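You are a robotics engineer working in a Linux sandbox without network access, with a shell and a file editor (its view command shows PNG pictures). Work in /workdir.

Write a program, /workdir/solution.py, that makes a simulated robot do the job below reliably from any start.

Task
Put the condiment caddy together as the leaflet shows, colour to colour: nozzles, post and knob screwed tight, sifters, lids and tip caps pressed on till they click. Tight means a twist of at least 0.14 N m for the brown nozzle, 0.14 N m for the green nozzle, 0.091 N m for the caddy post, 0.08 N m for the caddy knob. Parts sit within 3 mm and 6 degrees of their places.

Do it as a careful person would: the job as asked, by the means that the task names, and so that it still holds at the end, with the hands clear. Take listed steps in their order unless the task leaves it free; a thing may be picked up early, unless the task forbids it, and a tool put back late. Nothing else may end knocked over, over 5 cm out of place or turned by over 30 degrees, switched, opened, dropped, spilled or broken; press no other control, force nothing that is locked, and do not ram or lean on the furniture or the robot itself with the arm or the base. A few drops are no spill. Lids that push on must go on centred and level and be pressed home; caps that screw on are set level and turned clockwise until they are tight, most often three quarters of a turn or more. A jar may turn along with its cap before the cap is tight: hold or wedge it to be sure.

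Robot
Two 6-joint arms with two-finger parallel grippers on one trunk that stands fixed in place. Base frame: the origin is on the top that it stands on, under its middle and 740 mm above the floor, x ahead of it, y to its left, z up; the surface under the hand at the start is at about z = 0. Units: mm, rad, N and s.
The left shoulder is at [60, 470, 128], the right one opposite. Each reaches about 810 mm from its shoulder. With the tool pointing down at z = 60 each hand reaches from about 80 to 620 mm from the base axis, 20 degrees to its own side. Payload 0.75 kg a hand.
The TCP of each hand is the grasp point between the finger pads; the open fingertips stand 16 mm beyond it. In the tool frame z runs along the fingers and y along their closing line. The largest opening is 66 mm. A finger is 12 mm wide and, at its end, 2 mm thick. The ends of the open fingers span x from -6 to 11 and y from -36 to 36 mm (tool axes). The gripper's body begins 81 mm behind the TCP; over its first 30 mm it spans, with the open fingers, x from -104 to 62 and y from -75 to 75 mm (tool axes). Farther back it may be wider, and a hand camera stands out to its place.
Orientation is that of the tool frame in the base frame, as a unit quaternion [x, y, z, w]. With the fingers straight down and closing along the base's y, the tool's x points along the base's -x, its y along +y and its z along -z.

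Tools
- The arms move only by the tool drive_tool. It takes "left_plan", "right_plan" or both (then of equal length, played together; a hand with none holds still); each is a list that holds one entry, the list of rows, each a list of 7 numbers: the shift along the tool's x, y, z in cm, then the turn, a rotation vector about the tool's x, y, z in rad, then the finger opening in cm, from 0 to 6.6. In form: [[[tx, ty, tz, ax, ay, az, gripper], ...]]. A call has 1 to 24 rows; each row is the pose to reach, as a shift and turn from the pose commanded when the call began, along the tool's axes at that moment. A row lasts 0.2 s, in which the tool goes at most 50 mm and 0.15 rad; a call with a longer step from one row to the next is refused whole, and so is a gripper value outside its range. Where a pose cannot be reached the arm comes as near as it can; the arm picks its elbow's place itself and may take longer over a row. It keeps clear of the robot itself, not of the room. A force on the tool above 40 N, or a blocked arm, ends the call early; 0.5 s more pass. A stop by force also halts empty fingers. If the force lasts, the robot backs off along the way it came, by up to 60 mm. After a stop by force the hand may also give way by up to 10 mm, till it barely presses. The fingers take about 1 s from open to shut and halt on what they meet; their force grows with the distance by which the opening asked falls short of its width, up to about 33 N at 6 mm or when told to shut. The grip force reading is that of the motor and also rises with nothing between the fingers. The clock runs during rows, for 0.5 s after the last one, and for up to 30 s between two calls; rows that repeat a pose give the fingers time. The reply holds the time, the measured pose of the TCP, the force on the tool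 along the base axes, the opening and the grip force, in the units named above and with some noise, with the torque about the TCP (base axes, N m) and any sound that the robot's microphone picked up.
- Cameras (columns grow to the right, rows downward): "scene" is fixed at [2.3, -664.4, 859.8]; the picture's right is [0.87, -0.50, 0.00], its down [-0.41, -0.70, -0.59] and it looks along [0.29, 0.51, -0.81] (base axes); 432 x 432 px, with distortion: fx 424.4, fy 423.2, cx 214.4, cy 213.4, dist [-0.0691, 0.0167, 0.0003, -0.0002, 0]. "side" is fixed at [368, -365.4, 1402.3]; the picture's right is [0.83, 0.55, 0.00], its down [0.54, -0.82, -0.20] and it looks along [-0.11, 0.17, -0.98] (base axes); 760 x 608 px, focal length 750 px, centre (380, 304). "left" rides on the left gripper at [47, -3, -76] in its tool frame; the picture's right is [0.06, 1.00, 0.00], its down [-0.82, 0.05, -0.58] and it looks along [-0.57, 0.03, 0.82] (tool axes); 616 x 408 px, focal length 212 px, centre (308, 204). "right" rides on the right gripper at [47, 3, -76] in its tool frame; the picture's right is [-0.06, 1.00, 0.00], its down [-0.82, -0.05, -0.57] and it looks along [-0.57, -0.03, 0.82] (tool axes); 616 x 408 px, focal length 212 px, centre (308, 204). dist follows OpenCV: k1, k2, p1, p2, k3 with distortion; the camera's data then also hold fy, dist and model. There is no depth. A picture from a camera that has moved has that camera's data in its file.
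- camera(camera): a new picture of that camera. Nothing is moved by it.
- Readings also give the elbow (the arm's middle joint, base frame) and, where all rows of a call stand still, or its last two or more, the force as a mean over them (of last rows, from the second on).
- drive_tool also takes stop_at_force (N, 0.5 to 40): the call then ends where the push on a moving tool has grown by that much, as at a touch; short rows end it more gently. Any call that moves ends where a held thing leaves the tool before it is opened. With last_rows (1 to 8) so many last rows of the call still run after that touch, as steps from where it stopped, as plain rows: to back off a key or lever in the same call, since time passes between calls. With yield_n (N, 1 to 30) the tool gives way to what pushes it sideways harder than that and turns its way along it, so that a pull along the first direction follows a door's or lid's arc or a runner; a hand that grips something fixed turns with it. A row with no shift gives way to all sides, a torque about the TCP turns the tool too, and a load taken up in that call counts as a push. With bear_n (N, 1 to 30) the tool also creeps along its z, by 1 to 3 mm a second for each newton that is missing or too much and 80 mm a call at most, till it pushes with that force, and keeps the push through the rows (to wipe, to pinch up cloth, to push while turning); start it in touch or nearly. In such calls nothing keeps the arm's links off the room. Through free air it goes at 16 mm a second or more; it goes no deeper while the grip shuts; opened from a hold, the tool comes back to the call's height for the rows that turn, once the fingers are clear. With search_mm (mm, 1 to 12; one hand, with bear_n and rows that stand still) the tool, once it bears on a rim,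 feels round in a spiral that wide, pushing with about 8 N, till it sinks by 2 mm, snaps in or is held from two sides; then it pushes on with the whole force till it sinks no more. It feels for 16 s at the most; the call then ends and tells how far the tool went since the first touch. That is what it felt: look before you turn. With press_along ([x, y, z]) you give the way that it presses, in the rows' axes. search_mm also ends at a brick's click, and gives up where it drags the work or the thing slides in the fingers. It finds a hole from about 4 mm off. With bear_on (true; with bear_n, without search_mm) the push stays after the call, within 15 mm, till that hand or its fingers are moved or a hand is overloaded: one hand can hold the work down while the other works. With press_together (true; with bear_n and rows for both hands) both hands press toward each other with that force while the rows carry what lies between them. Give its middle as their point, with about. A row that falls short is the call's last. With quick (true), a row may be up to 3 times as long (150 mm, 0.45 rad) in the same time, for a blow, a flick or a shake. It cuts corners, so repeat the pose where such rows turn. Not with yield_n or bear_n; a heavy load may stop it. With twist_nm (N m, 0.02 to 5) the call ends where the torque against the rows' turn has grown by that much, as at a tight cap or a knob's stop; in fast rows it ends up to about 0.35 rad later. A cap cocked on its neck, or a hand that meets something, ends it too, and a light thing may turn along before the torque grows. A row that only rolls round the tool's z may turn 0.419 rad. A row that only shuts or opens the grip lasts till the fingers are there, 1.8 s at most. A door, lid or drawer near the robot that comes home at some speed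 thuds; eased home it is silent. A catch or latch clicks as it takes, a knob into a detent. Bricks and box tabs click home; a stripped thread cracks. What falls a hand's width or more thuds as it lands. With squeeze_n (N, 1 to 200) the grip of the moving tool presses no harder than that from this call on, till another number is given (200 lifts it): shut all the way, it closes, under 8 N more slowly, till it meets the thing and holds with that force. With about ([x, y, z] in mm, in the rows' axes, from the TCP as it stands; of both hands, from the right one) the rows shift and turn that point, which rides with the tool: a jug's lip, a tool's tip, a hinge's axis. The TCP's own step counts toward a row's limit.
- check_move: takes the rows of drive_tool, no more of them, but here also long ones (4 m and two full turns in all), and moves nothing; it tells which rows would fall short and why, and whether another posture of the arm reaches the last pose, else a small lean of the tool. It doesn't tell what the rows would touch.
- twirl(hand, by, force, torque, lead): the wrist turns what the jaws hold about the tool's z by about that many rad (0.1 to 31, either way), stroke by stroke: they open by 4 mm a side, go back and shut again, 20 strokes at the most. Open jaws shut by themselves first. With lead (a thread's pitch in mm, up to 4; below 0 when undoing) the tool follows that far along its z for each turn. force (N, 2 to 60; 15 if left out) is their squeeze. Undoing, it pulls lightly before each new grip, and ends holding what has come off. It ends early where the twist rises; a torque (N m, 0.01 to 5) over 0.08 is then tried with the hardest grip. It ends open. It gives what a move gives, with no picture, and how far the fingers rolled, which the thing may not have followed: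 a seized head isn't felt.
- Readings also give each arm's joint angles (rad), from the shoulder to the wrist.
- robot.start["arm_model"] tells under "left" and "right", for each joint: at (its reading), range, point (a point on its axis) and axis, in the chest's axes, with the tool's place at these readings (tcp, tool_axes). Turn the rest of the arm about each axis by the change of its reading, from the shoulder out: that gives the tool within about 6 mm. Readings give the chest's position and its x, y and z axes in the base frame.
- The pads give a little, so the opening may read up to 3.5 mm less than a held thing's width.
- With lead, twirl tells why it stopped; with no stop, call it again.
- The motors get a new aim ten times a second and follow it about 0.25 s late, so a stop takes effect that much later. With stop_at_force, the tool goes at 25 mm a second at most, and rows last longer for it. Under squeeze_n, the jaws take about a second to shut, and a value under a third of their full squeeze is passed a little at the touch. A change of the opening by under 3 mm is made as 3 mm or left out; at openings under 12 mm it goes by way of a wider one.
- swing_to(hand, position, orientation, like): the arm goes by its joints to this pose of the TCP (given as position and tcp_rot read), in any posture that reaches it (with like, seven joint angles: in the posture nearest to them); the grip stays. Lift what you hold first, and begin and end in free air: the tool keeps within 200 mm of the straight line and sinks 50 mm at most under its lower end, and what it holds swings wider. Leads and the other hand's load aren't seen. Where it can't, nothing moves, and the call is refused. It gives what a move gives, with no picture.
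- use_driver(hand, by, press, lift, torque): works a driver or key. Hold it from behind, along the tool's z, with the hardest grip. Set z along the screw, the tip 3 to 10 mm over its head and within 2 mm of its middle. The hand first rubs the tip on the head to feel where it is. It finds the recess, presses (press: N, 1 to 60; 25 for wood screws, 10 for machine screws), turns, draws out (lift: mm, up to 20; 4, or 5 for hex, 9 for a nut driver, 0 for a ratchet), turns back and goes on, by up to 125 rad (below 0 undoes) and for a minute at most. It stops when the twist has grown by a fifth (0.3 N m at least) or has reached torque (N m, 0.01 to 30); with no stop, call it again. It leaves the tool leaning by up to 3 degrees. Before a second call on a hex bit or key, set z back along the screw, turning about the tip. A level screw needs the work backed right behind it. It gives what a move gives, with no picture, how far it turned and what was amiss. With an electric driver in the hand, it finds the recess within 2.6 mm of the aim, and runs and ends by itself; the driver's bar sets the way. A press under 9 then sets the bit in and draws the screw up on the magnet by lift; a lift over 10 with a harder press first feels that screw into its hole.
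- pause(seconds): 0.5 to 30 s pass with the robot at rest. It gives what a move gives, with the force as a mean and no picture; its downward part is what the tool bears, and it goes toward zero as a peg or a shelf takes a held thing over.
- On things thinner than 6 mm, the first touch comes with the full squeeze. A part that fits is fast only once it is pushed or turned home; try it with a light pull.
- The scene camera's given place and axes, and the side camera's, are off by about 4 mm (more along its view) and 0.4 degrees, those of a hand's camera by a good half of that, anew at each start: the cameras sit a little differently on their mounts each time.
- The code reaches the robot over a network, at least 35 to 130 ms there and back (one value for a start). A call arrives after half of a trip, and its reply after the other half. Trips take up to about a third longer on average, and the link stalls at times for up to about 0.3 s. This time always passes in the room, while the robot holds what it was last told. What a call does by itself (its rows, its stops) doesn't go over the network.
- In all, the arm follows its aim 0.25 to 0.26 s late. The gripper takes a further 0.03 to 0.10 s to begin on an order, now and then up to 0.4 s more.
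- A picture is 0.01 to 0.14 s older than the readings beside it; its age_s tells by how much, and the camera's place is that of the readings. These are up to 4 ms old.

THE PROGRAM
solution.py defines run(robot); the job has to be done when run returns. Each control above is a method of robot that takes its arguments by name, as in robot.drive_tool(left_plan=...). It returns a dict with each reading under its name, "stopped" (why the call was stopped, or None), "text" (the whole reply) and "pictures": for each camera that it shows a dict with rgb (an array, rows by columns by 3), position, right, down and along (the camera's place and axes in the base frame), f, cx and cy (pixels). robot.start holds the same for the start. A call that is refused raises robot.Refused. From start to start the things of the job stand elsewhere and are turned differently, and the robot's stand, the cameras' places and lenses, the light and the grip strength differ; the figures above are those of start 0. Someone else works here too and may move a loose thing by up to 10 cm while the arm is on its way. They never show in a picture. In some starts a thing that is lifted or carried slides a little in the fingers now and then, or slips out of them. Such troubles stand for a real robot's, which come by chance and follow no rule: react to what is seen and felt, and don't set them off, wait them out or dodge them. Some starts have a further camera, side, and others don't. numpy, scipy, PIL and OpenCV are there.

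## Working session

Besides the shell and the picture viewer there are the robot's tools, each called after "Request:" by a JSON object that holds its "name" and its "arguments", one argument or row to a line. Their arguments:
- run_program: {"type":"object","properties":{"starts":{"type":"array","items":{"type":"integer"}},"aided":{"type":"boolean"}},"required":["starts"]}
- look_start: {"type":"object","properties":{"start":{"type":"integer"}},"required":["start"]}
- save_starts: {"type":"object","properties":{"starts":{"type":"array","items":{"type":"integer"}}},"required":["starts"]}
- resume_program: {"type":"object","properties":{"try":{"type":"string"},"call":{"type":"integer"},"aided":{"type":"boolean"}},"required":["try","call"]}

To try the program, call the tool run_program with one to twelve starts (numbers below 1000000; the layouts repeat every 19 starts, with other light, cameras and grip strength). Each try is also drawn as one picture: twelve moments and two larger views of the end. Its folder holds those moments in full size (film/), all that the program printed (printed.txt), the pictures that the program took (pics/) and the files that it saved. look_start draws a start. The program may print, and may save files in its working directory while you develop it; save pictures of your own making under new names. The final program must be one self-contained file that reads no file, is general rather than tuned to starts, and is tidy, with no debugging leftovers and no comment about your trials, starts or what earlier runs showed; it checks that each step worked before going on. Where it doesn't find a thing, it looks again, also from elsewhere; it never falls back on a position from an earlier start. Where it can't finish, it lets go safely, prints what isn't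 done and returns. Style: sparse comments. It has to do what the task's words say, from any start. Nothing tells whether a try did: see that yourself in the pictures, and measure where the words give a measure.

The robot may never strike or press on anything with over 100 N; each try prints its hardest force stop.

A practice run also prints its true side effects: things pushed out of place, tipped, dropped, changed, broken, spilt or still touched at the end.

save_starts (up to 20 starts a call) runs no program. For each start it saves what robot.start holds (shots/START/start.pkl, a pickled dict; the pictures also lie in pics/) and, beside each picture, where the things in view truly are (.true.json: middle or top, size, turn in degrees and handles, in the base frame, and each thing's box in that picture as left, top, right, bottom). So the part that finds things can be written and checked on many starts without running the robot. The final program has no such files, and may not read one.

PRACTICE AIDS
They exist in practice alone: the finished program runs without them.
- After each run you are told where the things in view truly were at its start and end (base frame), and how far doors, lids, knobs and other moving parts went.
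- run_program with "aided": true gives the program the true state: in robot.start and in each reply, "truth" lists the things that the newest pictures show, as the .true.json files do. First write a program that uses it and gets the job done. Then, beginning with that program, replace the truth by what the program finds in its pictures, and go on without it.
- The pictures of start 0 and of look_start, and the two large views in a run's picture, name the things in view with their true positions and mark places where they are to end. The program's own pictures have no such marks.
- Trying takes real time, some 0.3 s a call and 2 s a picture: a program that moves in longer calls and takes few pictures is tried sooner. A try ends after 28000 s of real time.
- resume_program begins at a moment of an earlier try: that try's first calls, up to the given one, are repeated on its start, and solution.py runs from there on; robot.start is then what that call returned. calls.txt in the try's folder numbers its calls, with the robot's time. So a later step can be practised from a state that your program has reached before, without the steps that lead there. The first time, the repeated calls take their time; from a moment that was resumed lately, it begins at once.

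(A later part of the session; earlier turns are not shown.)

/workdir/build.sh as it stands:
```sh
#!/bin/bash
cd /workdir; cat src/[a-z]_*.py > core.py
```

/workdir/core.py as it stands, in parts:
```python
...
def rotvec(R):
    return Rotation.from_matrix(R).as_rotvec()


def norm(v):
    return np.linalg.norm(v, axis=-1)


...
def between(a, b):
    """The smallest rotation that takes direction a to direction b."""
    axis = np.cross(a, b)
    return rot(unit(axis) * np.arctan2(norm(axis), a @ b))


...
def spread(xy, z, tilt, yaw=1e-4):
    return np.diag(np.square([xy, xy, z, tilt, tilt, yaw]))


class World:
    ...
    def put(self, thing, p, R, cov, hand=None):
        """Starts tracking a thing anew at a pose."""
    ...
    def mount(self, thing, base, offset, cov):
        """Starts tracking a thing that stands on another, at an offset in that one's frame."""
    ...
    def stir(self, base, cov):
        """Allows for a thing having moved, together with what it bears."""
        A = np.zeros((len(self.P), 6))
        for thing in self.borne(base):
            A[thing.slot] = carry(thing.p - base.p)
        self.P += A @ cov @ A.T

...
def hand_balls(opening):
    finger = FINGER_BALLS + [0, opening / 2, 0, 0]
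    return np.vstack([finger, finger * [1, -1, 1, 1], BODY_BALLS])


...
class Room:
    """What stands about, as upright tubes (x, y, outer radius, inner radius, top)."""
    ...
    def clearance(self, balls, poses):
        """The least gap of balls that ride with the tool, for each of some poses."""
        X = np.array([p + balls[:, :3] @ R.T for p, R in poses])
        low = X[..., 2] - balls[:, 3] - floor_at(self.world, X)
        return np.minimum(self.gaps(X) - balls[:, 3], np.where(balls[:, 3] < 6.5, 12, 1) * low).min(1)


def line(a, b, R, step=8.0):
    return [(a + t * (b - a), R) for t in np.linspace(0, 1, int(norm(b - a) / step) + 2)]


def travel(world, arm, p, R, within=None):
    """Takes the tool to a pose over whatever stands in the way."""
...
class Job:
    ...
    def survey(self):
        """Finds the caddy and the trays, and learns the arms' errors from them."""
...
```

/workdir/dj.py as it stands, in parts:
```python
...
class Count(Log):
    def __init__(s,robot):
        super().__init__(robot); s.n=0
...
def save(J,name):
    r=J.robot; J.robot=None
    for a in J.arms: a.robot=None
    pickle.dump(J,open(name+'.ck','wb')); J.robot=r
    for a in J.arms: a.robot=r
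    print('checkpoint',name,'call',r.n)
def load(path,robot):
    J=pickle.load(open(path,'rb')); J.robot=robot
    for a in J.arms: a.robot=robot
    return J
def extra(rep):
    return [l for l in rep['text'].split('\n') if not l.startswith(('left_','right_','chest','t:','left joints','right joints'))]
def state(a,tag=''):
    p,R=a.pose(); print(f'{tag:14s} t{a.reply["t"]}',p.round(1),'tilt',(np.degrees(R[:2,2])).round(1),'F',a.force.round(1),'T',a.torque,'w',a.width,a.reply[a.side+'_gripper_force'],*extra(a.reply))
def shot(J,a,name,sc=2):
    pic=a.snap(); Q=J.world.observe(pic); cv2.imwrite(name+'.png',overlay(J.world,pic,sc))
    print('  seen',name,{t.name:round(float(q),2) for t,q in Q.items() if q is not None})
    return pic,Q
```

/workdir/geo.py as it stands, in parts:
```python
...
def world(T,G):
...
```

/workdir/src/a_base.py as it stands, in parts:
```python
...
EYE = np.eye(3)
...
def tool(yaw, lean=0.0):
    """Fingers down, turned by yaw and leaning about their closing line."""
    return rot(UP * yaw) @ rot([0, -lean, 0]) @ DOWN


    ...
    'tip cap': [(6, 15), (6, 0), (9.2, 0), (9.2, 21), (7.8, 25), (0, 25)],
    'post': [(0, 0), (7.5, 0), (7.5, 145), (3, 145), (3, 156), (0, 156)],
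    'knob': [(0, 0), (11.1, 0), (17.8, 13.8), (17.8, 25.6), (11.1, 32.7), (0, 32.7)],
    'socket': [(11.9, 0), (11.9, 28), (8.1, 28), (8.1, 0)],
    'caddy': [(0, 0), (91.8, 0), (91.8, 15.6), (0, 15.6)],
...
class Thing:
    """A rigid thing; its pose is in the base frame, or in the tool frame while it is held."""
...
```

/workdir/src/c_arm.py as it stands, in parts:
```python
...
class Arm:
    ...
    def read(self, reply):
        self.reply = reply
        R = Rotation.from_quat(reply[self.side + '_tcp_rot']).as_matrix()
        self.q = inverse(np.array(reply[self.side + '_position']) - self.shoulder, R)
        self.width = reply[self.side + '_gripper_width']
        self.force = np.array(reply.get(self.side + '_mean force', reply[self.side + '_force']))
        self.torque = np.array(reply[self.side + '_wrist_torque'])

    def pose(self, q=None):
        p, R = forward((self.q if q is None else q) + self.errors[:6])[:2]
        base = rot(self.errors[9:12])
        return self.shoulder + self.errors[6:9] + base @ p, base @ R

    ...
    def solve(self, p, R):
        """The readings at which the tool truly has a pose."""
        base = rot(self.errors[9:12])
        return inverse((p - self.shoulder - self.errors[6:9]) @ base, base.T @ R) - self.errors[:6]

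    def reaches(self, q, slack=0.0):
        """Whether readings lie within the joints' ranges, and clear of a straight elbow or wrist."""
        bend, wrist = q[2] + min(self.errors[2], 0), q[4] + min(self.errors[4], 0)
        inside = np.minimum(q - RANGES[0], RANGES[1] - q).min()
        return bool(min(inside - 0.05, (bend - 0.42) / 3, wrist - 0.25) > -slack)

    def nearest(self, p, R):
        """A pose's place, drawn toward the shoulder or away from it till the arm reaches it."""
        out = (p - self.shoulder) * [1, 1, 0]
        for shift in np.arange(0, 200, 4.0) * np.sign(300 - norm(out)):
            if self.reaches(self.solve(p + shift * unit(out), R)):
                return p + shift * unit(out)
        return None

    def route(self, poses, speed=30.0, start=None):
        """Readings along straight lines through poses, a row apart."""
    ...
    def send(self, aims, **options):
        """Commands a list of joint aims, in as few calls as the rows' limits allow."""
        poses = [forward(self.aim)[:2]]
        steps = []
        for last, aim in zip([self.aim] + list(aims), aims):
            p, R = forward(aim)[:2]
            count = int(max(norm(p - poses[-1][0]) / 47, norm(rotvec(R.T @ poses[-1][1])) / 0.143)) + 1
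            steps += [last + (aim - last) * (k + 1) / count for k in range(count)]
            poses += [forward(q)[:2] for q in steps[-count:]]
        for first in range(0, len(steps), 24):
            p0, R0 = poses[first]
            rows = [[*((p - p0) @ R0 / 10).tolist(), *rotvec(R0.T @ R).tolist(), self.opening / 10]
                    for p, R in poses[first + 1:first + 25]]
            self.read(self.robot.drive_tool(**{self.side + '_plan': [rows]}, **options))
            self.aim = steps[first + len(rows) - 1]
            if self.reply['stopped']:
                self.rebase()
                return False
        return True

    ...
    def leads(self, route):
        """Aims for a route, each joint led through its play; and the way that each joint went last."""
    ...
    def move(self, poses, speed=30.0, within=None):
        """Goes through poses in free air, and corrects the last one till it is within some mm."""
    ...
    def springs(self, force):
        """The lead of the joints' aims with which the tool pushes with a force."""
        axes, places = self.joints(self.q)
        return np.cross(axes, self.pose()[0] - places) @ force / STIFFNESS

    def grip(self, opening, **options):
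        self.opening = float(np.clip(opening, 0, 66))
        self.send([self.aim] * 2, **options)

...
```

View /workdir/v/a.png

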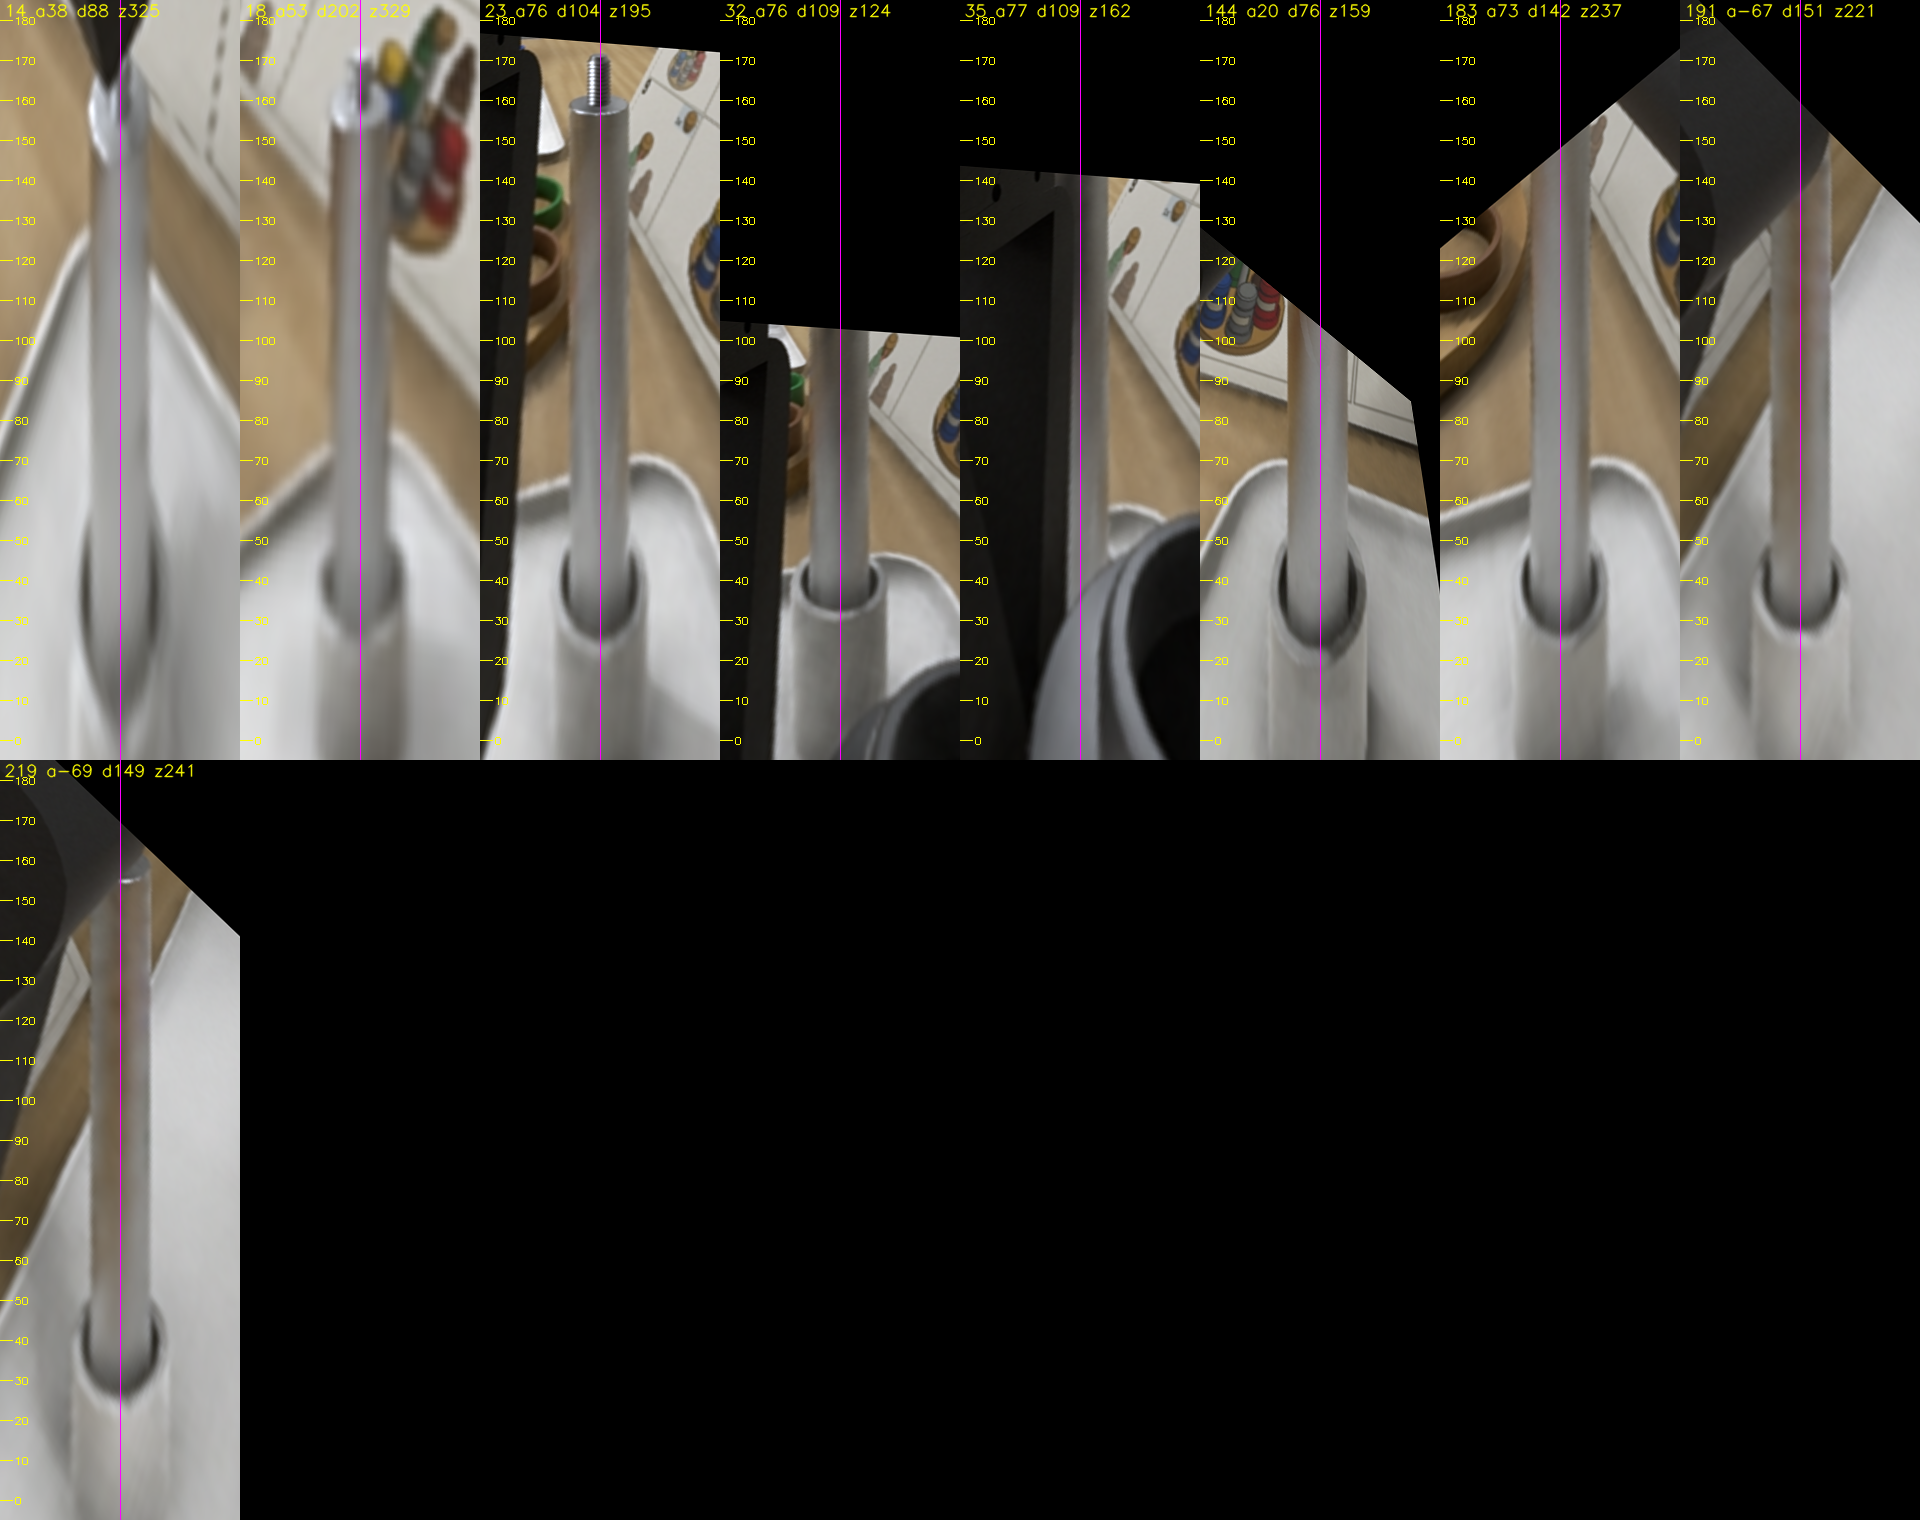

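```bash
cd /workdir && python3 - <<'E'
import re
s=open('src/a_base.py').read()
s=s.replace("'post': [(0, 0), (7.5, 0), (7.5, 145), (3, 145), (3, 156), (0, 156)]","'post': [(0, 0), (7.5, 0), (7.5, 155), (3, 155), (3, 167), (0, 167)]")
s=s.replace("'socket': [(11.9, 0), (11.9, 28), (8.1, 28), (8.1, 0)]","'socket': [(12, 0), (12, 35), (9.5, 35), (9.5, 0)]")
open('src/a_base.py','w').write(s)
E
./build.sh; cp solution.py exp008.py; cat > solution.py <<'E'
import sys; sys.path.insert(0,'/workdir')
from dj import *
def run(robot):
    robot=Count(robot); J=load('/workdir/runs/008_start0/survey.ck',robot); W=J.world; L,R=J.arms; P=J.parts
    for t in W.things: 
        if t.kind=='post': t.__init__('post','steel',[421.2,-309.5,4]); t.slot=None
    W.things=[t for t in W.things if t.kind!='post']
    post=Thing('post','steel'); W.put(post,[421.2,-309.5,4],EYE,spread(1,.3,.01))
    # low views from in front of each tray
    for a,ys in ((R,(-520,-440,-370,-300)),(L,(240,170,100,30))):
        for y in ys:
            for z,lean in ((45,.7),):
                yaw=np.arctan2(y-a.shoulder[1],280-60)*.6
                T=tool(yaw,lean); p=np.array([215,y-55*np.tan(yaw),z])
                q=a.solve(p,T); print(a.side,y,q,a.reaches(q))
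                if not a.reaches(q): continue
                try: travel(W,a,p,T)
                except Trouble as e: print(e); continue
                shot(J,a,f'{a.side}{y}')
        travel(W,a,np.array([240,a.sign*430,250.]),tool(0))
    save(J,'end')
E
python3 - <<'E'
from dj import *
J=pickle.load(open('runs/008_start0/survey.ck','rb')); L,R=J.arms
for a,ys in ((R,(-520,-440,-370,-300)),(L,(240,170,100,30))):
    for y in ys:
        yaw=np.arctan2(y-a.shoulder[1],280-60)*.6
        T=tool(yaw,.7); p=np.array([215,y-55*np.tan(yaw),45])
        q=a.solve(p,T); print(a.side,y,q,a.reaches(q),T[:,2],T[:,0])
for t in J.world.things: print(t.name,t.p,t.R[:,2])
E
```

```text
right -520 [-0.8  -1.11  3.08  0.67  0.68 -1.08] False [ 0.64 -0.09 -0.76] [-0.76  0.1  -0.64]
right -440 [ 0.59 -1.18  3.09 -0.52  0.66  0.83] False [ 0.64  0.05 -0.76] [-0.76 -0.06 -0.64]
right -370 [ 1.1  -0.84  3.03 -0.9   0.64  1.49] True [ 0.62  0.16 -0.76] [-0.74 -0.19 -0.64]
right -300 [ 1.24 -0.53  2.92 -1.13  0.54  1.78] True [ 0.59  0.25 -0.76] [-0.71 -0.29 -0.64]
left 240 [-1.28 -0.34  2.81  1.26  0.46 -1.94] True [ 0.57 -0.3  -0.76] [-0.68  0.36 -0.64]
left 170 [-1.33 -0.16  2.63  1.29  0.44 -1.95] True [ 0.54 -0.34 -0.76] [-0.65  0.41 -0.64]
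left 100 [-1.37  0.01  2.43  1.23  0.44 -1.87] True [ 0.52 -0.37 -0.76] [-0.62  0.44 -0.64]
left 30 [-1.39  0.17  2.2   1.11  0.45 -1.72] True [ 0.51 -0.4  -0.76] [-0.6   0.47 -0.64]
caddy [ 359.77 -136.98   -0.02] [ 0. -0.  1.]
tray [344.52 135.52   0.02] [-0.  0.  1.]
tray [ 347.65 -414.56    0.  ] [0. 0. 1.]
green cruet [374.89  89.86   4.15] [-0. -0.  1.]
brown cruet [ 422.58 -449.55    4.02] [ 0. -0.  1.]
yellow shaker [ 348.18 -519.99    4.  ] [-0.  0.  1.]
red shaker [409.44 172.14   3.97] [-0. -0.  1.]
grey shaker [ 421.52 -379.2     4.1 ] [-0.  0.  1.]
blue shaker [418.03 241.14   3.92] [-0. -0.  1.]
green nozzle [ 347.4  -379.77    3.92] [-0. -0.  1.]
brown nozzle [271.    29.96   3.98] [-0.  0.  1.]
knob [269.83 240.05   3.93] [-0. -0.  1.]
yellow sifter [355.1   17.47   3.94] [-0.  0.  1.]
red sifter [ 347.87 -449.85    4.03] [-0.  0.  1.]
grey sifter [270.21 170.08   4.08] [0. 0. 1.]
blue sifter [ 281.31 -395.91    4.06] [-0. -0.  1.]
yellow lid [343.97 240.59   3.85] [-0. -0.  1.]
red lid [ 263.82 -317.04    4.05] [-0. -0.  1.]
grey lid [ 342.83 -292.68    4.11] [-0.  0.  1.]
blue lid [259.56 100.88   4.01] [-0.  0.  1.]
green tip cap [351.99 167.35  13.12] [-0.04 -1.    0.  ]
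brown tip cap [ 273.63 -450.22    3.98] [-0.  0.  1.]
post [ 417.74 -311.83    3.96] [ 0. -0.  1.]
```

```bash
cd /workdir && cat > ex.py <<'E'
from dj import *
def pick(J,a,t,zc,d,xo=2.5,extra_open=14,rad=None):
    W=J.world; op=2*(rad or t.radius)+extra_open; a.opening=op
    def best():
        room=Room(W,[t]); out=[]
        for yaw in np.arange(-12,12)*TURN/24:
            R=tool(yaw); p=t.p+zc*UP-R@[xo,0,d]
            if a.reaches(a.solve(p,R)): out.append((min(room.clearance(hand_balls(op),line(p,p+70*UP,R)).min(),12)-abs(yaw),yaw,p,R))
        return max(out,key=lambda o:o[0])
    s,yaw,p,R=best(); print('pick',t.name,s,yaw)
    travel(W,a,a.nearest(p+(50+max(0,t.height-zc-10))*UP,R),R); shot(J,a,t.name+' hover')
    p=t.p+zc*UP-R@[xo,0,d]
    a.move([(p+(t.height-zc+12)*UP,R)],within=1); shot(J,a,t.name+' low'); p=t.p+zc*UP-R@[xo,0,d]; a.move([(p,R)],10,within=.8); state(a,'down'); print(p)
    a.grip(0); state(a,'shut')
    p,R=a.pose(); W.put(t,(t.p-p)@R*[1,0,1],R.T@t.R,spread(1.,.7,.02),a); a.held=t; print(t.p,t.R[:,2])
    a.move([(a.nearest(p+40*UP,R),R)],15); shot(J,a,t.name+' held'); print('in hand',t.p,np.degrees(t.R[:2,2]))
class Goal:
    def __init__(s,J,a,t,base,off,q6=None):
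        s.J,s.a,s.t,s.base,s.off=J,a,t,base,off
        room=Room(J.world,[base]); out=[]
        for yaw in np.arange(-12,12)*TURN/24:
            s.yaw=yaw; p,R=s(0); q=a.solve(p,R)
            if a.reaches(q): out.append((min(room.clearance(hand_balls(2*t.radius+12),line(p,p+70*UP,R)).min(),12)-(abs(yaw) if q6 is None else abs(q[5]-q6)),yaw))
        sc,s.yaw=max(out); print('place',sc,s.yaw)
    def __call__(s,h=0):
        t,base=s.t,s.base
        R=tool(s.yaw); R=between(R@t.R[:,2],base.R[:,2])@R
        return base.p+base.R@(s.off+h*UP)-R@t.p,R
    def st(s,tag):
        a=s.a; p,R=a.pose()
        print(f'{tag:8s} t{a.reply["t"]} off',(s.t.pose()[0]-s.base.p-s.base.R@s.off).round(1),'tilt',np.degrees(s.t.pose()[1][:2,2]).round(1),'F',a.force.round(1),'T',a.torque,'w',a.width,'q6 %.2f lag %.3f'%(a.q[5],a.aim[5]-a.q[5]),*extra(a.reply))
def over(g,gap):
    J,a,t=g.J,g.a,g.t; p,R=g(gap+40)
    travel(J.world,a,a.nearest(p,R),R); shot(J,a,t.name+' over')
    a.move([g(gap+5)],within=.6); shot(J,a,t.name+' near'); print('in hand',t.p,np.degrees(t.R[:2,2]))
    a.move([g(gap+4)],within=.6); g.st('near'); save(J,t.name+' near')
def lower(g,hs):
    a=g.a
    for h in hs:
        aims,ways=a.leads(a.route([g(h)],2)); a.send(aims+aims[-1:]*2); g.st(f'h {h}')
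        if a.force[2]>6: break
def press(g,forces):
    a=g.a; aim=a.aim
    for F in forces:
        a.send([aim+a.springs(-F*UP)]*3); g.st(f'F {F}')
def let_go(g,cov=spread(1.5,1.5,.02)):
    J,a,t,base=g.J,g.a,g.t,g.base; W=J.world
    shot(J,a,t.name+' pressed')
    a.send([a.q+a.play[:,0]]*2); g.st('eased')
    p,R=t.pose(); a.grip(a.width+10); a.held=None; W.mount(t,base,(p-base.p)@base.R,cov); W.stir(J.caddy,spread(1,.01,1e-4,.01))
    p,R=a.pose(); a.move([(a.nearest(p+55*UP,R),R)],15); shot(J,a,t.name+' left')
    print('RESULT',(t.p-base.p)@base.R-g.off,np.degrees(t.R[:2,2]),'caddy',J.caddy.p)
    save(J,t.name+' done')
def fixup(J):
    W=J.world
    for t in W.things:
        if t.kind in PROFILES and t.kind!='caddy':
            t.pieces=[(PROFILES[t.kind],np.zeros(3),t.colour)]; t.radius,t.height=PROFILES[t.kind].max(0); t.extent=np.hypot(t.radius,t.height/2)
E
cat > solution.py <<'E'
import sys; sys.path.insert(0,'/workdir')
from ex import *
def run(robot):
    robot=Count(robot); robot.n=219; J=load('/workdir/runs/008_start0/brown cruet done.ck',robot); W=J.world; L,R=J.arms; P=J.parts; fixup(J)
    W.put(P['post','steel'],[421.2,-309.5,4],EYE,spread(1,.3,.01))
    for k,i in ((('shaker','yellow'),3),(('shaker','grey'),5),(('cruet','brown'),1)):
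        t=P[k]; print(t.name,(t.p-J.caddy.p)@J.caddy.R-RING_CENTRES[i]); W.mount(t,J.caddy,RING_CENTRES[i]+DECK*UP,spread(1,.1,.003))
    t=P['sifter','red']; W.mount(t,P['shaker','yellow'],58*UP,spread(1,.2,.01)); W.mount(P['lid','grey'],P['shaker','grey'],58*UP,spread(1,.2,.01))
    pick(J,R,t,8,13); tray=[x for x in W.things if x.kind=='tray' and x.p[1]<0][0]
    g=Goal(J,R,t,tray,np.array([0,-105,4.])); over(g,2); lower(g,[0,-2]); let_go(g); t.support=None
    t=P['sifter','yellow']; pick(J,R,t,8,13)
    g=Goal(J,R,t,P['shaker','yellow'],58*UP); over(g,10); lower(g,[8,5,3,1,-1]); press(g,[5,10,15,20,25]); let_go(g)
    t=P['nozzle','brown']; pick(J,R,t,8,10,0)
    g=Goal(J,R,t,P['cruet','brown'],98*UP,-2.7); over(g,12); lower(g,[10,8,6,4,2,0,-2]); save(J,'nozzle on')
    aim=R.aim+R.springs(-3*UP)
    for k in range(1,13):
        R.send([aim+np.eye(6)[5]*.42*k]*2); g.st(f'roll {k}')
        if k%3==0: shot(J,R,f'roll{k}')
        if R.aim[5]-R.q[5]>.035 or R.q[5]>2.6: break
    save(J,'rolled')
E
```

```text
(no output)
```

Request:
{"name": "resume_program", "arguments": {
  "try": "008_start0",
  "call": 219
}}

```text
start 0: the program ran to its end; ended at 382 s after 119 calls; force stops 0; side effects: caddy soy inner is still touched; picture: runs/009_start0/film.png
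truly, at the start (base frame, mm): condiment caddy middle [364.0, -138.0, 16.0], turned -100.0 degrees; blue salt shaker middle [424.0, 240.0, 38.0], turned -102.0 degrees; grey pepper shaker middle [424.0, -380.0, 38.0], turned -78.0 degrees; brown soy sauce cruet middle [424.0, -450.0, 59.0], turned -114.0 degrees; red chilli shaker middle [415.0, 171.0, 38.0], turned -122.0 degrees; yellow garlic shaker middle [350.0, -520.0, 38.0], turned -78.0 degrees; green vinegar cruet middle [380.0, 89.0, 59.0], turned 111.0 degrees; blue sifter middle [284.0, -396.0, 11.0], turned 34.0 degrees; blue shaker lid middle [265.0, 101.0, 14.0], turned -26.0 degrees; grey sifter middle [276.0, 170.0, 11.0], turned 90.0 degrees; grey shaker lid middle [346.0, -293.0, 14.0], turned 167.0 degrees; brown nozzle middle [276.0, 30.0, 22.0], turned 90.0 degrees; brown tip cap middle [276.0, -450.0, 17.0], turned 90.0 degrees; red sifter middle [350.0, -450.0, 11.0], turned 90.0 degrees; red shaker lid middle [267.0, -317.0, 14.0], turned 165.0 degrees; yellow sifter middle [360.0, 17.0, 11.0], turned 141.0 degrees
truly, at the end (base frame, mm): condiment caddy middle [364.0, -137.0, 16.0], turned -100.0 degrees; blue salt shaker middle [424.0, 240.0, 38.0], turned -102.0 degrees; grey pepper shaker middle [308.0, -157.0, 50.0], turned -138.0 degrees; brown soy sauce cruet middle [410.0, -177.0, 71.0], turned -122.0 degrees; red chilli shaker middle [415.0, 171.0, 38.0], turned -122.0 degrees; yellow garlic shaker middle [373.0, -79.0, 50.0], turned -74.0 degrees; green vinegar cruet middle [380.0, 89.0, 59.0], turned 111.0 degrees; blue sifter middle [284.0, -396.0, 11.0], turned 34.0 degrees; blue shaker lid middle [265.0, 101.0, 14.0], turned -26.0 degrees; grey sifter middle [276.0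, 170.0, 11.0], turned 90.0 degrees; grey shaker lid middle [308.0, -157.0, 84.0], turned 63.0 degrees; brown nozzle middle [409.0, -177.0, 135.0], turned 26.0 degrees; brown tip cap middle [276.0, -450.0, 17.0], turned 90.0 degrees; red sifter middle [348.0, -517.0, 11.0], turned 157.0 degrees; red shaker lid middle [267.0, -317.0, 14.0], turned 165.0 degrees; yellow sifter middle [373.0, -79.0, 81.0], turned 36.0 degrees
.008
h 8      t362.8 off [-0.3 -0.3  6.9] tilt [0.2 0.1] F [0.9 0.8 1.1] T [-0.07  0.01  0.06] w 33.0 q6 -2.70 lag 0.008
h 6      t364.0 off [-0.1 -0.4  6.5] tilt [0.1 0. ] F [0.9 1.3 4.9] T [-0.06  0.08  0.06] w 33.0 q6 -2.70 lag 0.007
h 4      t365.4 off [ 0.4 -0.1  6.6] tilt [-0.  -0.1] F [0.7 0.6 8.4] T [-0.09  0.06  0.04] w 33.0 q6 -2.70 lag 0.006
checkpoint nozzle on call 322
roll 1   t366.7 off [ 0.7 -0.4  6.3] tilt [-0.2 -0.5] F [ 2.3  3.  11.5] T [-0.23  0.08  0.06] w 33.0 q6 -2.29 lag 0.016
roll 2   t368.1 off [ 0.8 -0.8  6.1] tilt [-0.3 -0.6] F [ 1.6  0.9 10.8] T [-0.21  0.09  0.06] w 33.0 q6 -1.87 lag 0.017
roll 3   t369.5 off [ 0.6 -1.   5.8] tilt [-0.7 -0.6] F [ 1.   0.6 10.6] T [-0.21  0.09  0.1 ] w 33.0 q6 -1.45 lag 0.013
  seen roll3 {'caddy': 0.68, 'tray': 0.87, 'brown nozzle': 0.39, 'yellow sifter': 0.58, 'yellow shaker': 0.37, 'red lid': 0.75, 'blue lid': 0.77, 'brown cruet': 0.43, 'grey sifter': 0.8, 'knob': 0.65}
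roll 4   t371.0 off [ 0.6 -0.9  5.6] tilt [-1.  -0.8] F [ 0.8  1.8 10.9] T [-0.14  0.26  0.05] w 33.0 q6 -1.03 lag 0.014
roll 5   t372.4 off [ 0.5 -1.1  5.3] tilt [-1.3 -0.7] F [1.1 1.  9.6] T [-0.14  0.16  0.06] w 33.0 q6 -0.61 lag 0.012
roll 6   t373.8 off [ 0.2 -1.3  4.8] tilt [-1.4 -0.4] F [1.8 0.1 8.1] T [-0.12  0.02  0.05] w 33.0 q6 -0.19 lag 0.014
  seen roll6 {'caddy': 0.67, 'brown nozzle': 0.34, 'grey lid': 0.42, 'brown cruet': 0.36, 'grey shaker': 0.16}
roll 7   t375.3 off [ 0.2 -1.3  4.6] tilt [-1.5 -0.1] F [1.9 0.2 9. ] T [-0.11  0.19  0.09] w 33.0 q6 0.23 lag 0.013
roll 8   t376.7 off [-0.1 -1.7  4.3] tilt [-1.3  0.2] F [1.9 2.  8.2] T [-0.11  0.07  0.06] w 33.0 q6 0.65 lag 0.013
roll 9   t378.1 off [-0.5 -1.7  4.1] tilt [-1.1  0.4] F [1.4 1.2 9.3] T [-0.13  0.17  0.06] w 33.0 q6 1.07 lag 0.014
  seen roll9 {'caddy': 0.63, 'brown nozzle': 0.39, 'yellow sifter': 0.44, 'yellow shaker': 0.43, 'red lid': 0.78, 'green nozzle': 0.78, 'blue sifter': 0.67, 'brown cruet': 0.27}
roll 10  t379.6 off [-0.6 -1.7  3.9] tilt [-0.8  0.7] F [0.6 0.5 6.7] T [0.01 0.07 0.08] w 33.0 q6 1.50 lag 0.009
roll 11  t381.0 off [-0.8 -1.5  3.7] tilt [-0.6  0.8] F [0.3 0.2 7.6] T [0.05 0.14 0.03] w 33.0 q6 1.92 lag 0.007
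roll 12  t382.4 off [-0.8 -1.6  3.5] tilt [-0.2  0.8] F [-0.3 -1.   6.1] T [0.07 0.11 0.09] w 33.0 q6 2.34 lag 0.007
  seen roll12 {'caddy': 0.71, 'tray': 0.95, 'brown nozzle': 0.46, 'green nozzle': 0.78, 'brown cruet': 0.43, 'grey lid': 0.58, 'post': 0.61, 'red sifter': 0.78, 'grey shaker': 0.36}
checkpoint rolled call 338
```

```bash
cd /workdir && grep -v seen runs/009_start0/printed.txt | cut -c1-230 | head -70
```

```text
yellow shaker [ 0.02  0.11 18.87]
grey shaker [-0.53 -0.22 19.38]
brown cruet [-0.4   0.09 19.97]
pick red sifter 9.115602098852085 0.0
down           t262.1 [372.2 -78.2  95.5] tilt [-0.1  0.1] F [0.2 1.3 1. ] T [ 0.    0.05 -0.04] w 55.4 0.0
[372.02 -78.37  95.11]
shut           t263.5 [372.1 -78.6  93.8] tilt [-0.2 -0.1] F [0.3 0.9 3.7] T [-0.16  0.04 -0.04] w 34.3 33.1
[ 2.5   0.   19.71] [ 0. -0. -1.]
in hand [ 2.22 -0.13 19.58] [ 0.21 -0.18]
place 11.21460183660255 0.7853981633974483
in hand [ 2.11 -0.1  19.75] [ 0.32 -0.32]
near     t278.7 off [0.8 0.2 6.5] tilt [-0.2  0.1] F [-2.6  0.2  0.6] T [-0.01  0.03  0.03] w 34.3 q6 -0.95 lag 0.024
checkpoint red sifter near call 243
h 0      t280.5 off [0.1 0.8 0.1] tilt [ 0.  -0.1] F [0.  0.4 3.3] T [-0.02  0.06 -0.04] w 34.3 q6 -0.94 lag 0.017
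h -2     t281.9 off [ 0.3  0.9 -0. ] tilt [-0.1 -0.2] F [-0.8  0.9 12.8] T [ 0.12  0.35 -0.07] w 34.3 q6 -0.94 lag 0.010
eased    t283.0 off [0.4 0.9 0.2] tilt [-0.1 -0.2] F [ 1.  -1.3  2.2] T [0.01 0.07 0.05] w 34.3 q6 -0.94 lag 0.020
RESULT [-2.3   3.07  0.45] [0.19 0.09] caddy [ 360.04 -136.82   -0.08]
checkpoint red sifter done call 250
pick yellow sifter 10.167404285405954 1.832595714594046
down           t300.5 [354.4  19.1  24.9] tilt [ 0.1 -0.3] F [-0.3  1.5 -2. ] T [0.01 0.01 0.04] w 55.3 0.0
[354.4   19.89  25.13]
shut           t301.9 [355.3  18.9  25.8] tilt [ 0.1 -0.3] F [-0.1 -0.1 -0.5] T [-0.02 -0.03  0.04] w 34.3 32.9
[ 1.21  0.   21.72] [ 0. -0. -1.]
in hand [ 1.49 -0.12 21.57] [0.28 0.05]
place 12.0 0.0
in hand [ 1.41 -0.16 21.57] [ 0.01 -0.04]
near     t315.3 off [ 0.  -0.3 13.7] tilt [-0.  -0.1] F [-3.2 -2.9 -0.7] T [ 0.01 -0.04 -0.03] w 34.3 q6 0.89 lag 0.002
checkpoint yellow sifter near call 277
h 8      t316.9 off [-0.6  0.1  8.4] tilt [-0.2 -0.1] F [1.  1.  1.5] T [-0.03 -0.01 -0.02] w 34.3 q6 0.89 lag 0.001
h 5      t318.3 off [-0.8 -0.4  4.6] tilt [0.1 0. ] F [-0.6 -0.6  0.5] T [ 0.04 -0.05 -0.01] w 34.3 q6 0.89 lag 0.003
h 3      t319.5 off [-0.6  0.1  2.9] tilt [0.1 0. ] F [-0.4  0.   1.1] T [-0.06  0.03 -0.01] w 34.3 q6 0.89 lag 0.003
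h 1      t320.6 off [-0.6 -0.2  1.5] tilt [0.1 0. ] F [0.5 0.7 1.4] T [-0.06 -0.02 -0.04] w 34.3 q6 0.89 lag 0.003
h -1     t322.0 off [-0.2  0.4  1.1] tilt [-0.  -0.1] F [1.  1.2 6.6] T [-0.12  0.08 -0.02] w 34.3 q6 0.89 lag 0.003
F 5      t323.2 off [-0.2  0.2  1. ] tilt [-0.3 -0.4] F [ 1.4  2.2 12.6] T [-0.03  0.06  0.  ] w 34.3 q6 0.89 lag 0.004
F 10     t324.3 off [-0.1  0.1  0.9] tilt [-0.3 -0.4] F [ 1.2  2.2 15.9] T [-0.05  0.1   0.03] w 34.3 q6 0.89 lag 0.004
F 15     t325.5 off [-0.5 -0.3 -0.2] tilt [-0.1 -0.3] F [ 1.8  2.8 19.8] T [-0.06  0.08  0.01] w 34.3 q6 0.89 lag 0.004 heard: snap
F 20     t326.6 off [-0.6 -0.5 -0.3] tilt [-0.1 -0.3] F [ 1.2  1.4 23.9] T [ 0.    0.03 -0.01] w 34.3 q6 0.89 lag 0.004
F 25     t327.8 off [-0.6 -0.6 -0.5] tilt [-0.1 -0.3] F [ 2.   2.8 28.5] T [0.02 0.04 0.03] w 34.3 q6 0.89 lag 0.004
eased    t329.1 off [-0.4 -0.9  0.3] tilt [-0.2 -0.2] F [1.  1.5 1.6] T [0.04 0.04 0.04] w 34.3 q6 0.89 lag 0.003
RESULT [ 0.58 -0.41  0.57] [-0.59  0.05] caddy [ 359.9  -136.73   -0.08]
checkpoint yellow sifter done call 292
pick brown nozzle 11.476401224401702 -0.5235987755982988
down           t340.8 [272.2  30.8  23.6] tilt [0.  0.2] F [-0.7 -1.6 -1. ] T [ 0.03 -0.02 -0.01] w 47.4 0.0
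[270.97  29.97  22.13]
shut           t342.0 [271.8  30.9  24.4] tilt [-0.1  0.3] F [-0.5 -1.8 -0.5] T [ 0.06 -0.01  0.  ] w 33.0 33.3
[ 0.16 -0.   20.22] [ 0.  0. -1.]
in hand [ 0.2  -0.15 19.72] [0.64 0.25]
place 11.997955053631255 -2.8797932657906435
in hand [ 0.22 -0.15 19.71] [0.64 0.24]
near     t360.1 off [-0.  -0.1 15.8] tilt [ 0.2 -0.2] F [-1.2 -2.6 -0.5] T [ 0.02 -0.03 -0.04] w 33.0 q6 -2.71 lag 0.002
checkpoint brown nozzle near call 318
h 10     t361.7 off [-0.2 -0.6  9.9] tilt [0.  0.4] F [ 0.6 -0.   1.2] T [-0.02  0.1   0.04] w 33.0 q6 -2.70 lag 0.008
h 8      t362.8 off [-0.3 -0.3  6.9] tilt [0.2 0.1] F [0.9 0.8 1.1] T [-0.07  0.01  0.06] w 33.0 q6 -2.70 lag 0.008
h 6      t364.0 off [-0.1 -0.4  6.5] tilt [0.1 0. ] F [0.9 1.3 4.9] T [-0.06  0.08  0.06] w 33.0 q6 -2.70 lag 0.007
h 4      t365.4 off [ 0.4 -0.1  6.6] tilt [-0.  -0.1] F [0.7 0.6 8.4] T [-0.09  0.06  0.04] w 33.0 q6 -2.70 lag 0.006
checkpoint nozzle on call 322
roll 1   t366.7 off [ 0.7 -0.4  6.3] tilt [-0.2 -0.5] F [ 2.3  3.  11.5] T [-0.23  0.08  0.06] w 33.0 q6 -2.29 lag 0.016
roll 2   t368.1 off [ 0.8 -0.8  6.1] tilt [-0.3 -0.6] F [ 1.6  0.9 10.8] T [-0.21  0.09  0.06] w 33.0 q6 -1.87 lag 0.017
roll 3   t369.5 off [ 0.6 -1.   5.8] tilt [-0.7 -0.6] F [ 1.   0.6 10.6] T [-0.21  0.09  0.1 ] w 33.0 q6 -1.45 lag 0.013
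roll 4   t371.0 off [ 0.6 -0.9  5.6] tilt [-1.  -0.8] F [ 0.8  1.8 10.9] T [-0.14  0.26  0.05] w 33.0 q6 -1.03 lag 0.014
roll 5   t372.4 off [ 0.5 -1.1  5.3] tilt [-1.3 -0.7] F [1.1 1.  9.6] T [-0.14  0.16  0.06] w 33.0 q6 -0.61 lag 0.012
roll 6   t373.8 off [ 0.2 -1.3  4.8] tilt [-1.4 -0.4] F [1.8 0.1 8.1] T [-0.12  0.02  0.05] w 33.0 q6 -0.19 lag 0.014
roll 7   t375.3 off [ 0.2 -1.3  4.6] tilt [-1.5 -0.1] F [1.9 0.2 9. ] T [-0.11  0.19  0.09] w 33.0 q6 0.23 lag 0.013
roll 8   t376.7 off [-0.1 -1.7  4.3] tilt [-1.3  0.2] F [1.9 2.  8.2] T [-0.11  0.07  0.06] w 33.0 q6 0.65 lag 0.013
roll 9   t378.1 off [-0.5 -1.7  4.1] tilt [-1.1  0.4] F [1.4 1.2 9.3] T [-0.13  0.17  0.06] w 33.0 q6 1.07 lag 0.014
roll 10  t379.6 off [-0.6 -1.7  3.9] tilt [-0.8  0.7] F [0.6 0.5 6.7] T [0.01 0.07 0.08] w 33.0 q6 1.50 lag 0.009
roll 11  t381.0 off [-0.8 -1.5  3.7] tilt [-0.6  0.8] F [0.3 0.2 7.6] T [0.05 0.14 0.03] w 33.0 q6 1.92 lag 0.007
roll 12  t382.4 off [-0.8 -1.6  3.5] tilt [-0.2  0.8] F [-0.3 -1.   6.1] T [0.07 0.11 0.09] w 33.0 q6 2.34 lag 0.007
checkpoint rolled call 338
```

```bash
cd /workdir && cat >> ex.py <<'E'
def regrip(g,q6=-2.7):
    a,t=g.a,g.t; w=a.width
    a.send([a.q+a.play[:,0]]*2); p,R=t.pose(); a.grip(w+9)
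    t.hand=None; t.p,t.R=p,R
    q=a.q.copy(); q[5]=q6; P0,R0=a.pose(q); R0=between(R0[:,2],-UP)@R0; P0=np.array([*(g.base.p+g.base.R@g.off)[:2],P0[2]])
    aim=a.aim.copy(); aim[5]=q6; a.send([aim]); a.move([(P0,R0)],within=.5)
    a.grip(0); P0,R0=a.pose(); t.hand=a; t.p,t.R=(p-P0)@R0,R0.T@R; g.st('regrip')
def stroke(g,F,step=.42,stop=.04,n=13,tag=''):
    a=g.a; aim=a.q+a.play[:,0]+a.springs(-F*UP); aim[5]=a.aim[5]
    for k in range(1,n):
        a.send([aim+np.eye(6)[5]*step*k]*2); g.st(f'roll {k}')
        if a.aim[5]-a.q[5]>stop or a.q[5]>2.6: break
    shot(g.J,a,g.t.name+tag+' rolled')
E
cat > solution.py <<'E'
import sys; sys.path.insert(0,'/workdir')
from ex import *
def run(robot):
    robot=Count(robot); robot.n=338; J=load('/workdir/runs/009_start0/rolled.ck',robot); W=J.world; L,R=J.arms; P=J.parts; fixup(J)
    t=P['nozzle','brown']; g=Goal(J,R,t,P['cruet','brown'],98*UP,-2.7)
    regrip(g); save(J,'regrip'); stroke(g,12,tag='2')
    save(J,'stroke2')
E
```

```text
(no output)
```

Request:
{"name": "resume_program", "arguments": {
  "try": "009_start0",
  "call": 338
}}

```text
start 0: the program crashed; ended at 385 s after 3 calls; force stops 0; side effects: none; picture: runs/010_start0/film.png
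truly, at the start (base frame, mm): condiment caddy middle [364.0, -138.0, 16.0], turned -100.0 degrees; blue salt shaker middle [424.0, 240.0, 38.0], turned -102.0 degrees; grey pepper shaker middle [424.0, -380.0, 38.0], turned -78.0 degrees; brown soy sauce cruet middle [424.0, -450.0, 59.0], turned -114.0 degrees; red chilli shaker middle [415.0, 171.0, 38.0], turned -122.0 degrees; yellow garlic shaker middle [350.0, -520.0, 38.0], turned -78.0 degrees; green vinegar cruet middle [380.0, 89.0, 59.0], turned 111.0 degrees; blue sifter middle [284.0, -396.0, 11.0], turned 34.0 degrees; blue shaker lid middle [265.0, 101.0, 14.0], turned -26.0 degrees; grey sifter middle [276.0, 170.0, 11.0], turned 90.0 degrees; grey shaker lid middle [346.0, -293.0, 14.0], turned 167.0 degrees; brown nozzle middle [276.0, 30.0, 22.0], turned 90.0 degrees; brown tip cap middle [276.0, -450.0, 17.0], turned 90.0 degrees; red sifter middle [350.0, -450.0, 11.0], turned 90.0 degrees; red shaker lid middle [267.0, -317.0, 14.0], turned 165.0 degrees; yellow sifter middle [360.0, 17.0, 11.0], turned 141.0 degrees
truly, at the end (base frame, mm): condiment caddy middle [364.0, -137.0, 16.0], turned -100.0 degrees; blue salt shaker middle [424.0, 240.0, 38.0], turned -102.0 degrees; grey pepper shaker middle [308.0, -157.0, 50.0], turned -138.0 degrees; brown soy sauce cruet middle [411.0, -177.0, 71.0], turned -122.0 degrees; red chilli shaker middle [415.0, 171.0, 38.0], turned -122.0 degrees; yellow garlic shaker middle [373.0, -79.0, 50.0], turned -74.0 degrees; green vinegar cruet middle [380.0, 89.0, 59.0], turned 111.0 degrees; blue sifter middle [284.0, -396.0, 11.0], turned 34.0 degrees; blue shaker lid middle [265.0, 101.0, 14.0], turned -26.0 degrees; grey sifter middle [276.0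, 170.0, 11.0], turned 90.0 degrees; grey shaker lid middle [308.0, -157.0, 84.0], turned 63.0 degrees; brown nozzle middle [411.0, -177.0, 135.0], turned 26.0 degrees; brown tip cap middle [276.0, -450.0, 17.0], turned 90.0 degrees; red sifter middle [348.0, -517.0, 11.0], turned 157.0 degrees; red shaker lid middle [267.0, -317.0, 14.0], turned 165.0 degrees; yellow sifter middle [373.0, -79.0, 81.0], turned 36.0 degrees
place 11.994939129007989 -2.8797932657906435
Traceback (most recent call last):
  File "solution.py", line 6, in run
    regrip(g); save(J,'regrip'); stroke(g,12,tag='2')
    ~~~~~~^^^
  File "/workdir/ex.py", line 64, in regrip
    aim=a.aim.copy(); aim[5]=q6; a.send([aim]); a.move([(P0,R0)],within=.5)
                                 ~~~~~~^^^^^^^
  File "/workdir/core.py", line 644, in send
    self.read(self.robot.drive_tool(**{self.side + '_plan': [rows]}, **options))
              ~~~~~~~~~~~~~~~~~~~~~^^^^^^^^^^^^^^^^^^^^^^^^^^^^^^^^^^^^^^^^^^^^
  File "/workdir/dev0.py", line 19, in f
    rep = getattr(s._r, name)(**kw); s._put(name, kw, rep); return rep
Refused: row 1 steps farther than a row can; nothing moved
```

```bash
cd /workdir && python3 - <<'E'
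s=open('src/c_arm.py').read()
old=s[s.index("            count = int(max(norm(p - poses[-1][0]) / 47"):s.index("            steps += [last + (aim - last)")]
new="""            turn = max(norm(rotvec(R.T @ poses[-1][1])), abs(aim - last)[5] - abs(aim - last)[0])
            count = int(max(norm(p - poses[-1][0]) / 47, turn / (0.143 if (aim - last)[:5].any() else 0.41))) + 1
"""
s=s.replace(old,new); open('src/c_arm.py','w').write(s)
E
./build.sh
```

```text
(no output)
```

Request:
{"name": "resume_program", "arguments": {
  "try": "009_start0",
  "call": 338
}}

```text
start 0: the program ran to its end; ended at 407 s after 22 calls; force stops 0; side effects: caddy soy inner is still touched; picture: runs/011_start0/film.png
truly, at the start (base frame, mm): condiment caddy middle [364.0, -138.0, 16.0], turned -100.0 degrees; blue salt shaker middle [424.0, 240.0, 38.0], turned -102.0 degrees; grey pepper shaker middle [424.0, -380.0, 38.0], turned -78.0 degrees; brown soy sauce cruet middle [424.0, -450.0, 59.0], turned -114.0 degrees; red chilli shaker middle [415.0, 171.0, 38.0], turned -122.0 degrees; yellow garlic shaker middle [350.0, -520.0, 38.0], turned -78.0 degrees; green vinegar cruet middle [380.0, 89.0, 59.0], turned 111.0 degrees; blue sifter middle [284.0, -396.0, 11.0], turned 34.0 degrees; blue shaker lid middle [265.0, 101.0, 14.0], turned -26.0 degrees; grey sifter middle [276.0, 170.0, 11.0], turned 90.0 degrees; grey shaker lid middle [346.0, -293.0, 14.0], turned 167.0 degrees; brown nozzle middle [276.0, 30.0, 22.0], turned 90.0 degrees; brown tip cap middle [276.0, -450.0, 17.0], turned 90.0 degrees; red sifter middle [350.0, -450.0, 11.0], turned 90.0 degrees; red shaker lid middle [267.0, -317.0, 14.0], turned 165.0 degrees; yellow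 sifter middle [360.0, 17.0, 11.0], turned 141.0 degrees
truly, at the end (base frame, mm): condiment caddy middle [364.0, -138.0, 16.0], turned -100.0 degrees; blue salt shaker middle [424.0, 240.0, 38.0], turned -102.0 degrees; grey pepper shaker middle [308.0, -157.0, 50.0], turned -138.0 degrees; brown soy sauce cruet middle [409.0, -176.0, 71.0], turned -174.0 degrees; red chilli shaker middle [415.0, 171.0, 38.0], turned -122.0 degrees; yellow garlic shaker middle [373.0, -79.0, 50.0], turned -74.0 degrees; green vinegar cruet middle [380.0, 89.0, 59.0], turned 111.0 degrees; blue sifter middle [284.0, -396.0, 11.0], turned 34.0 degrees; blue shaker lid middle [265.0, 101.0, 14.0], turned -26.0 degrees; grey sifter middle [276.0, 170.0, 11.0], turned 90.0 degrees; grey shaker lid middle [308.0, -157.0, 84.0], turned 63.0 degrees; brown nozzle middle [409.0, -176.0, 132.0], turned 98.0 degrees; brown tip cap middle [276.0, -450.0, 17.0], turned 90.0 degrees; red sifter middle [348.0, -517.0, 11.0], turned 157.0 degrees; red shaker lid middle [267.0, -317.0, 14.0], turned 165.0 degrees; yellow sifter middle [373.0, -79.0, 81.0], turned 36.0 degrees
place 11.994939129007989 -2.8797932657906435
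regrip   t392.9 off [-0.7 -1.2  3.8] tilt [-0.4  0.8] F [-3.5 -2.4 -0.1] T [ 0.06  0.03 -0.03] w 33.0 q6 -2.71 lag -0.002
checkpoint regrip call 347
roll 1   t394.2 off [-2.2 -0.9  3.3] tilt [-0.1  0.8] F [ 2.7  1.4 11.8] T [0.16 0.11 0.08] w 33.0 q6 -2.29 lag 0.008
roll 2   t395.4 off [-2.7 -0.7  2.8] tilt [0.2 0.9] F [ 1.   1.5 10.9] T [0.02 0.04 0.09] w 33.0 q6 -1.88 lag 0.017
roll 3   t396.6 off [-2.8 -0.1  2.5] tilt [0.7 0.8] F [-0.2  0.2  6.9] T [ 0.27 -0.22  0.1 ] w 33.0 q6 -1.46 lag 0.012
roll 4   t397.7 off [-2.4  0.7  2.3] tilt [0.8 0.4] F [1.9 1.6 8.1] T [ 0.04 -0.07  0.08] w 33.0 q6 -1.04 lag 0.017
roll 5   t398.9 off [-1.9  0.8  2.1] tilt [0.9 0.2] F [ 2.   1.8 10.2] T [-0.05  0.    0.09] w 33.0 q6 -0.62 lag 0.014
roll 6   t400.1 off [-1.3  1.   1.9] tilt [ 0.7 -0.1] F [1.7 1.  7.7] T [ 0.08 -0.11  0.08] w 33.0 q6 -0.20 lag 0.011
roll 7   t401.3 off [-0.7  0.9  1.7] tilt [ 0.6 -0.4] F [2.6 1.  7.7] T [ 0.04 -0.05  0.09] w 33.0 q6 0.22 lag 0.017
roll 8   t402.4 off [0.  0.8 1.4] tilt [ 0.4 -0.5] F [2.  1.1 7.8] T [ 0.11 -0.08  0.08] w 33.0 q6 0.64 lag 0.014
roll 9   t403.6 off [0.5 0.3 1.2] tilt [-0.  -0.6] F [2.7 0.6 6.2] T [ 0.17 -0.14  0.07] w 33.0 q6 1.06 lag 0.015
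roll 10  t404.8 off [ 0.7 -0.2  1. ] tilt [-0.2 -0.5] F [1.9 1.5 5.9] T [ 0.15 -0.17  0.07] w 33.0 q6 1.48 lag 0.015
roll 11  t405.9 off [ 0.6 -1.   0.7] tilt [-0.4 -0.3] F [0.8 0.4 6.9] T [ 0.18 -0.05  0.09] w 33.0 q6 1.90 lag 0.014
roll 12  t407.1 off [ 0.2 -1.6  0.6] tilt [-0.5  0. ] F [1.1 0.2 5.4] T [ 0.09 -0.23  0.05] w 33.0 q6 2.32 lag 0.017
  seen brown nozzle2 rolled {'caddy': 0.7, 'tray': 0.96, 'brown nozzle': 0.22, 'green nozzle': 0.77, 'grey lid': 0.57, 'brown cruet': 0.31, 'post': 0.64, 'red sifter': 0.76, 'grey shaker': 0.34}
checkpoint stroke2 call 360
```

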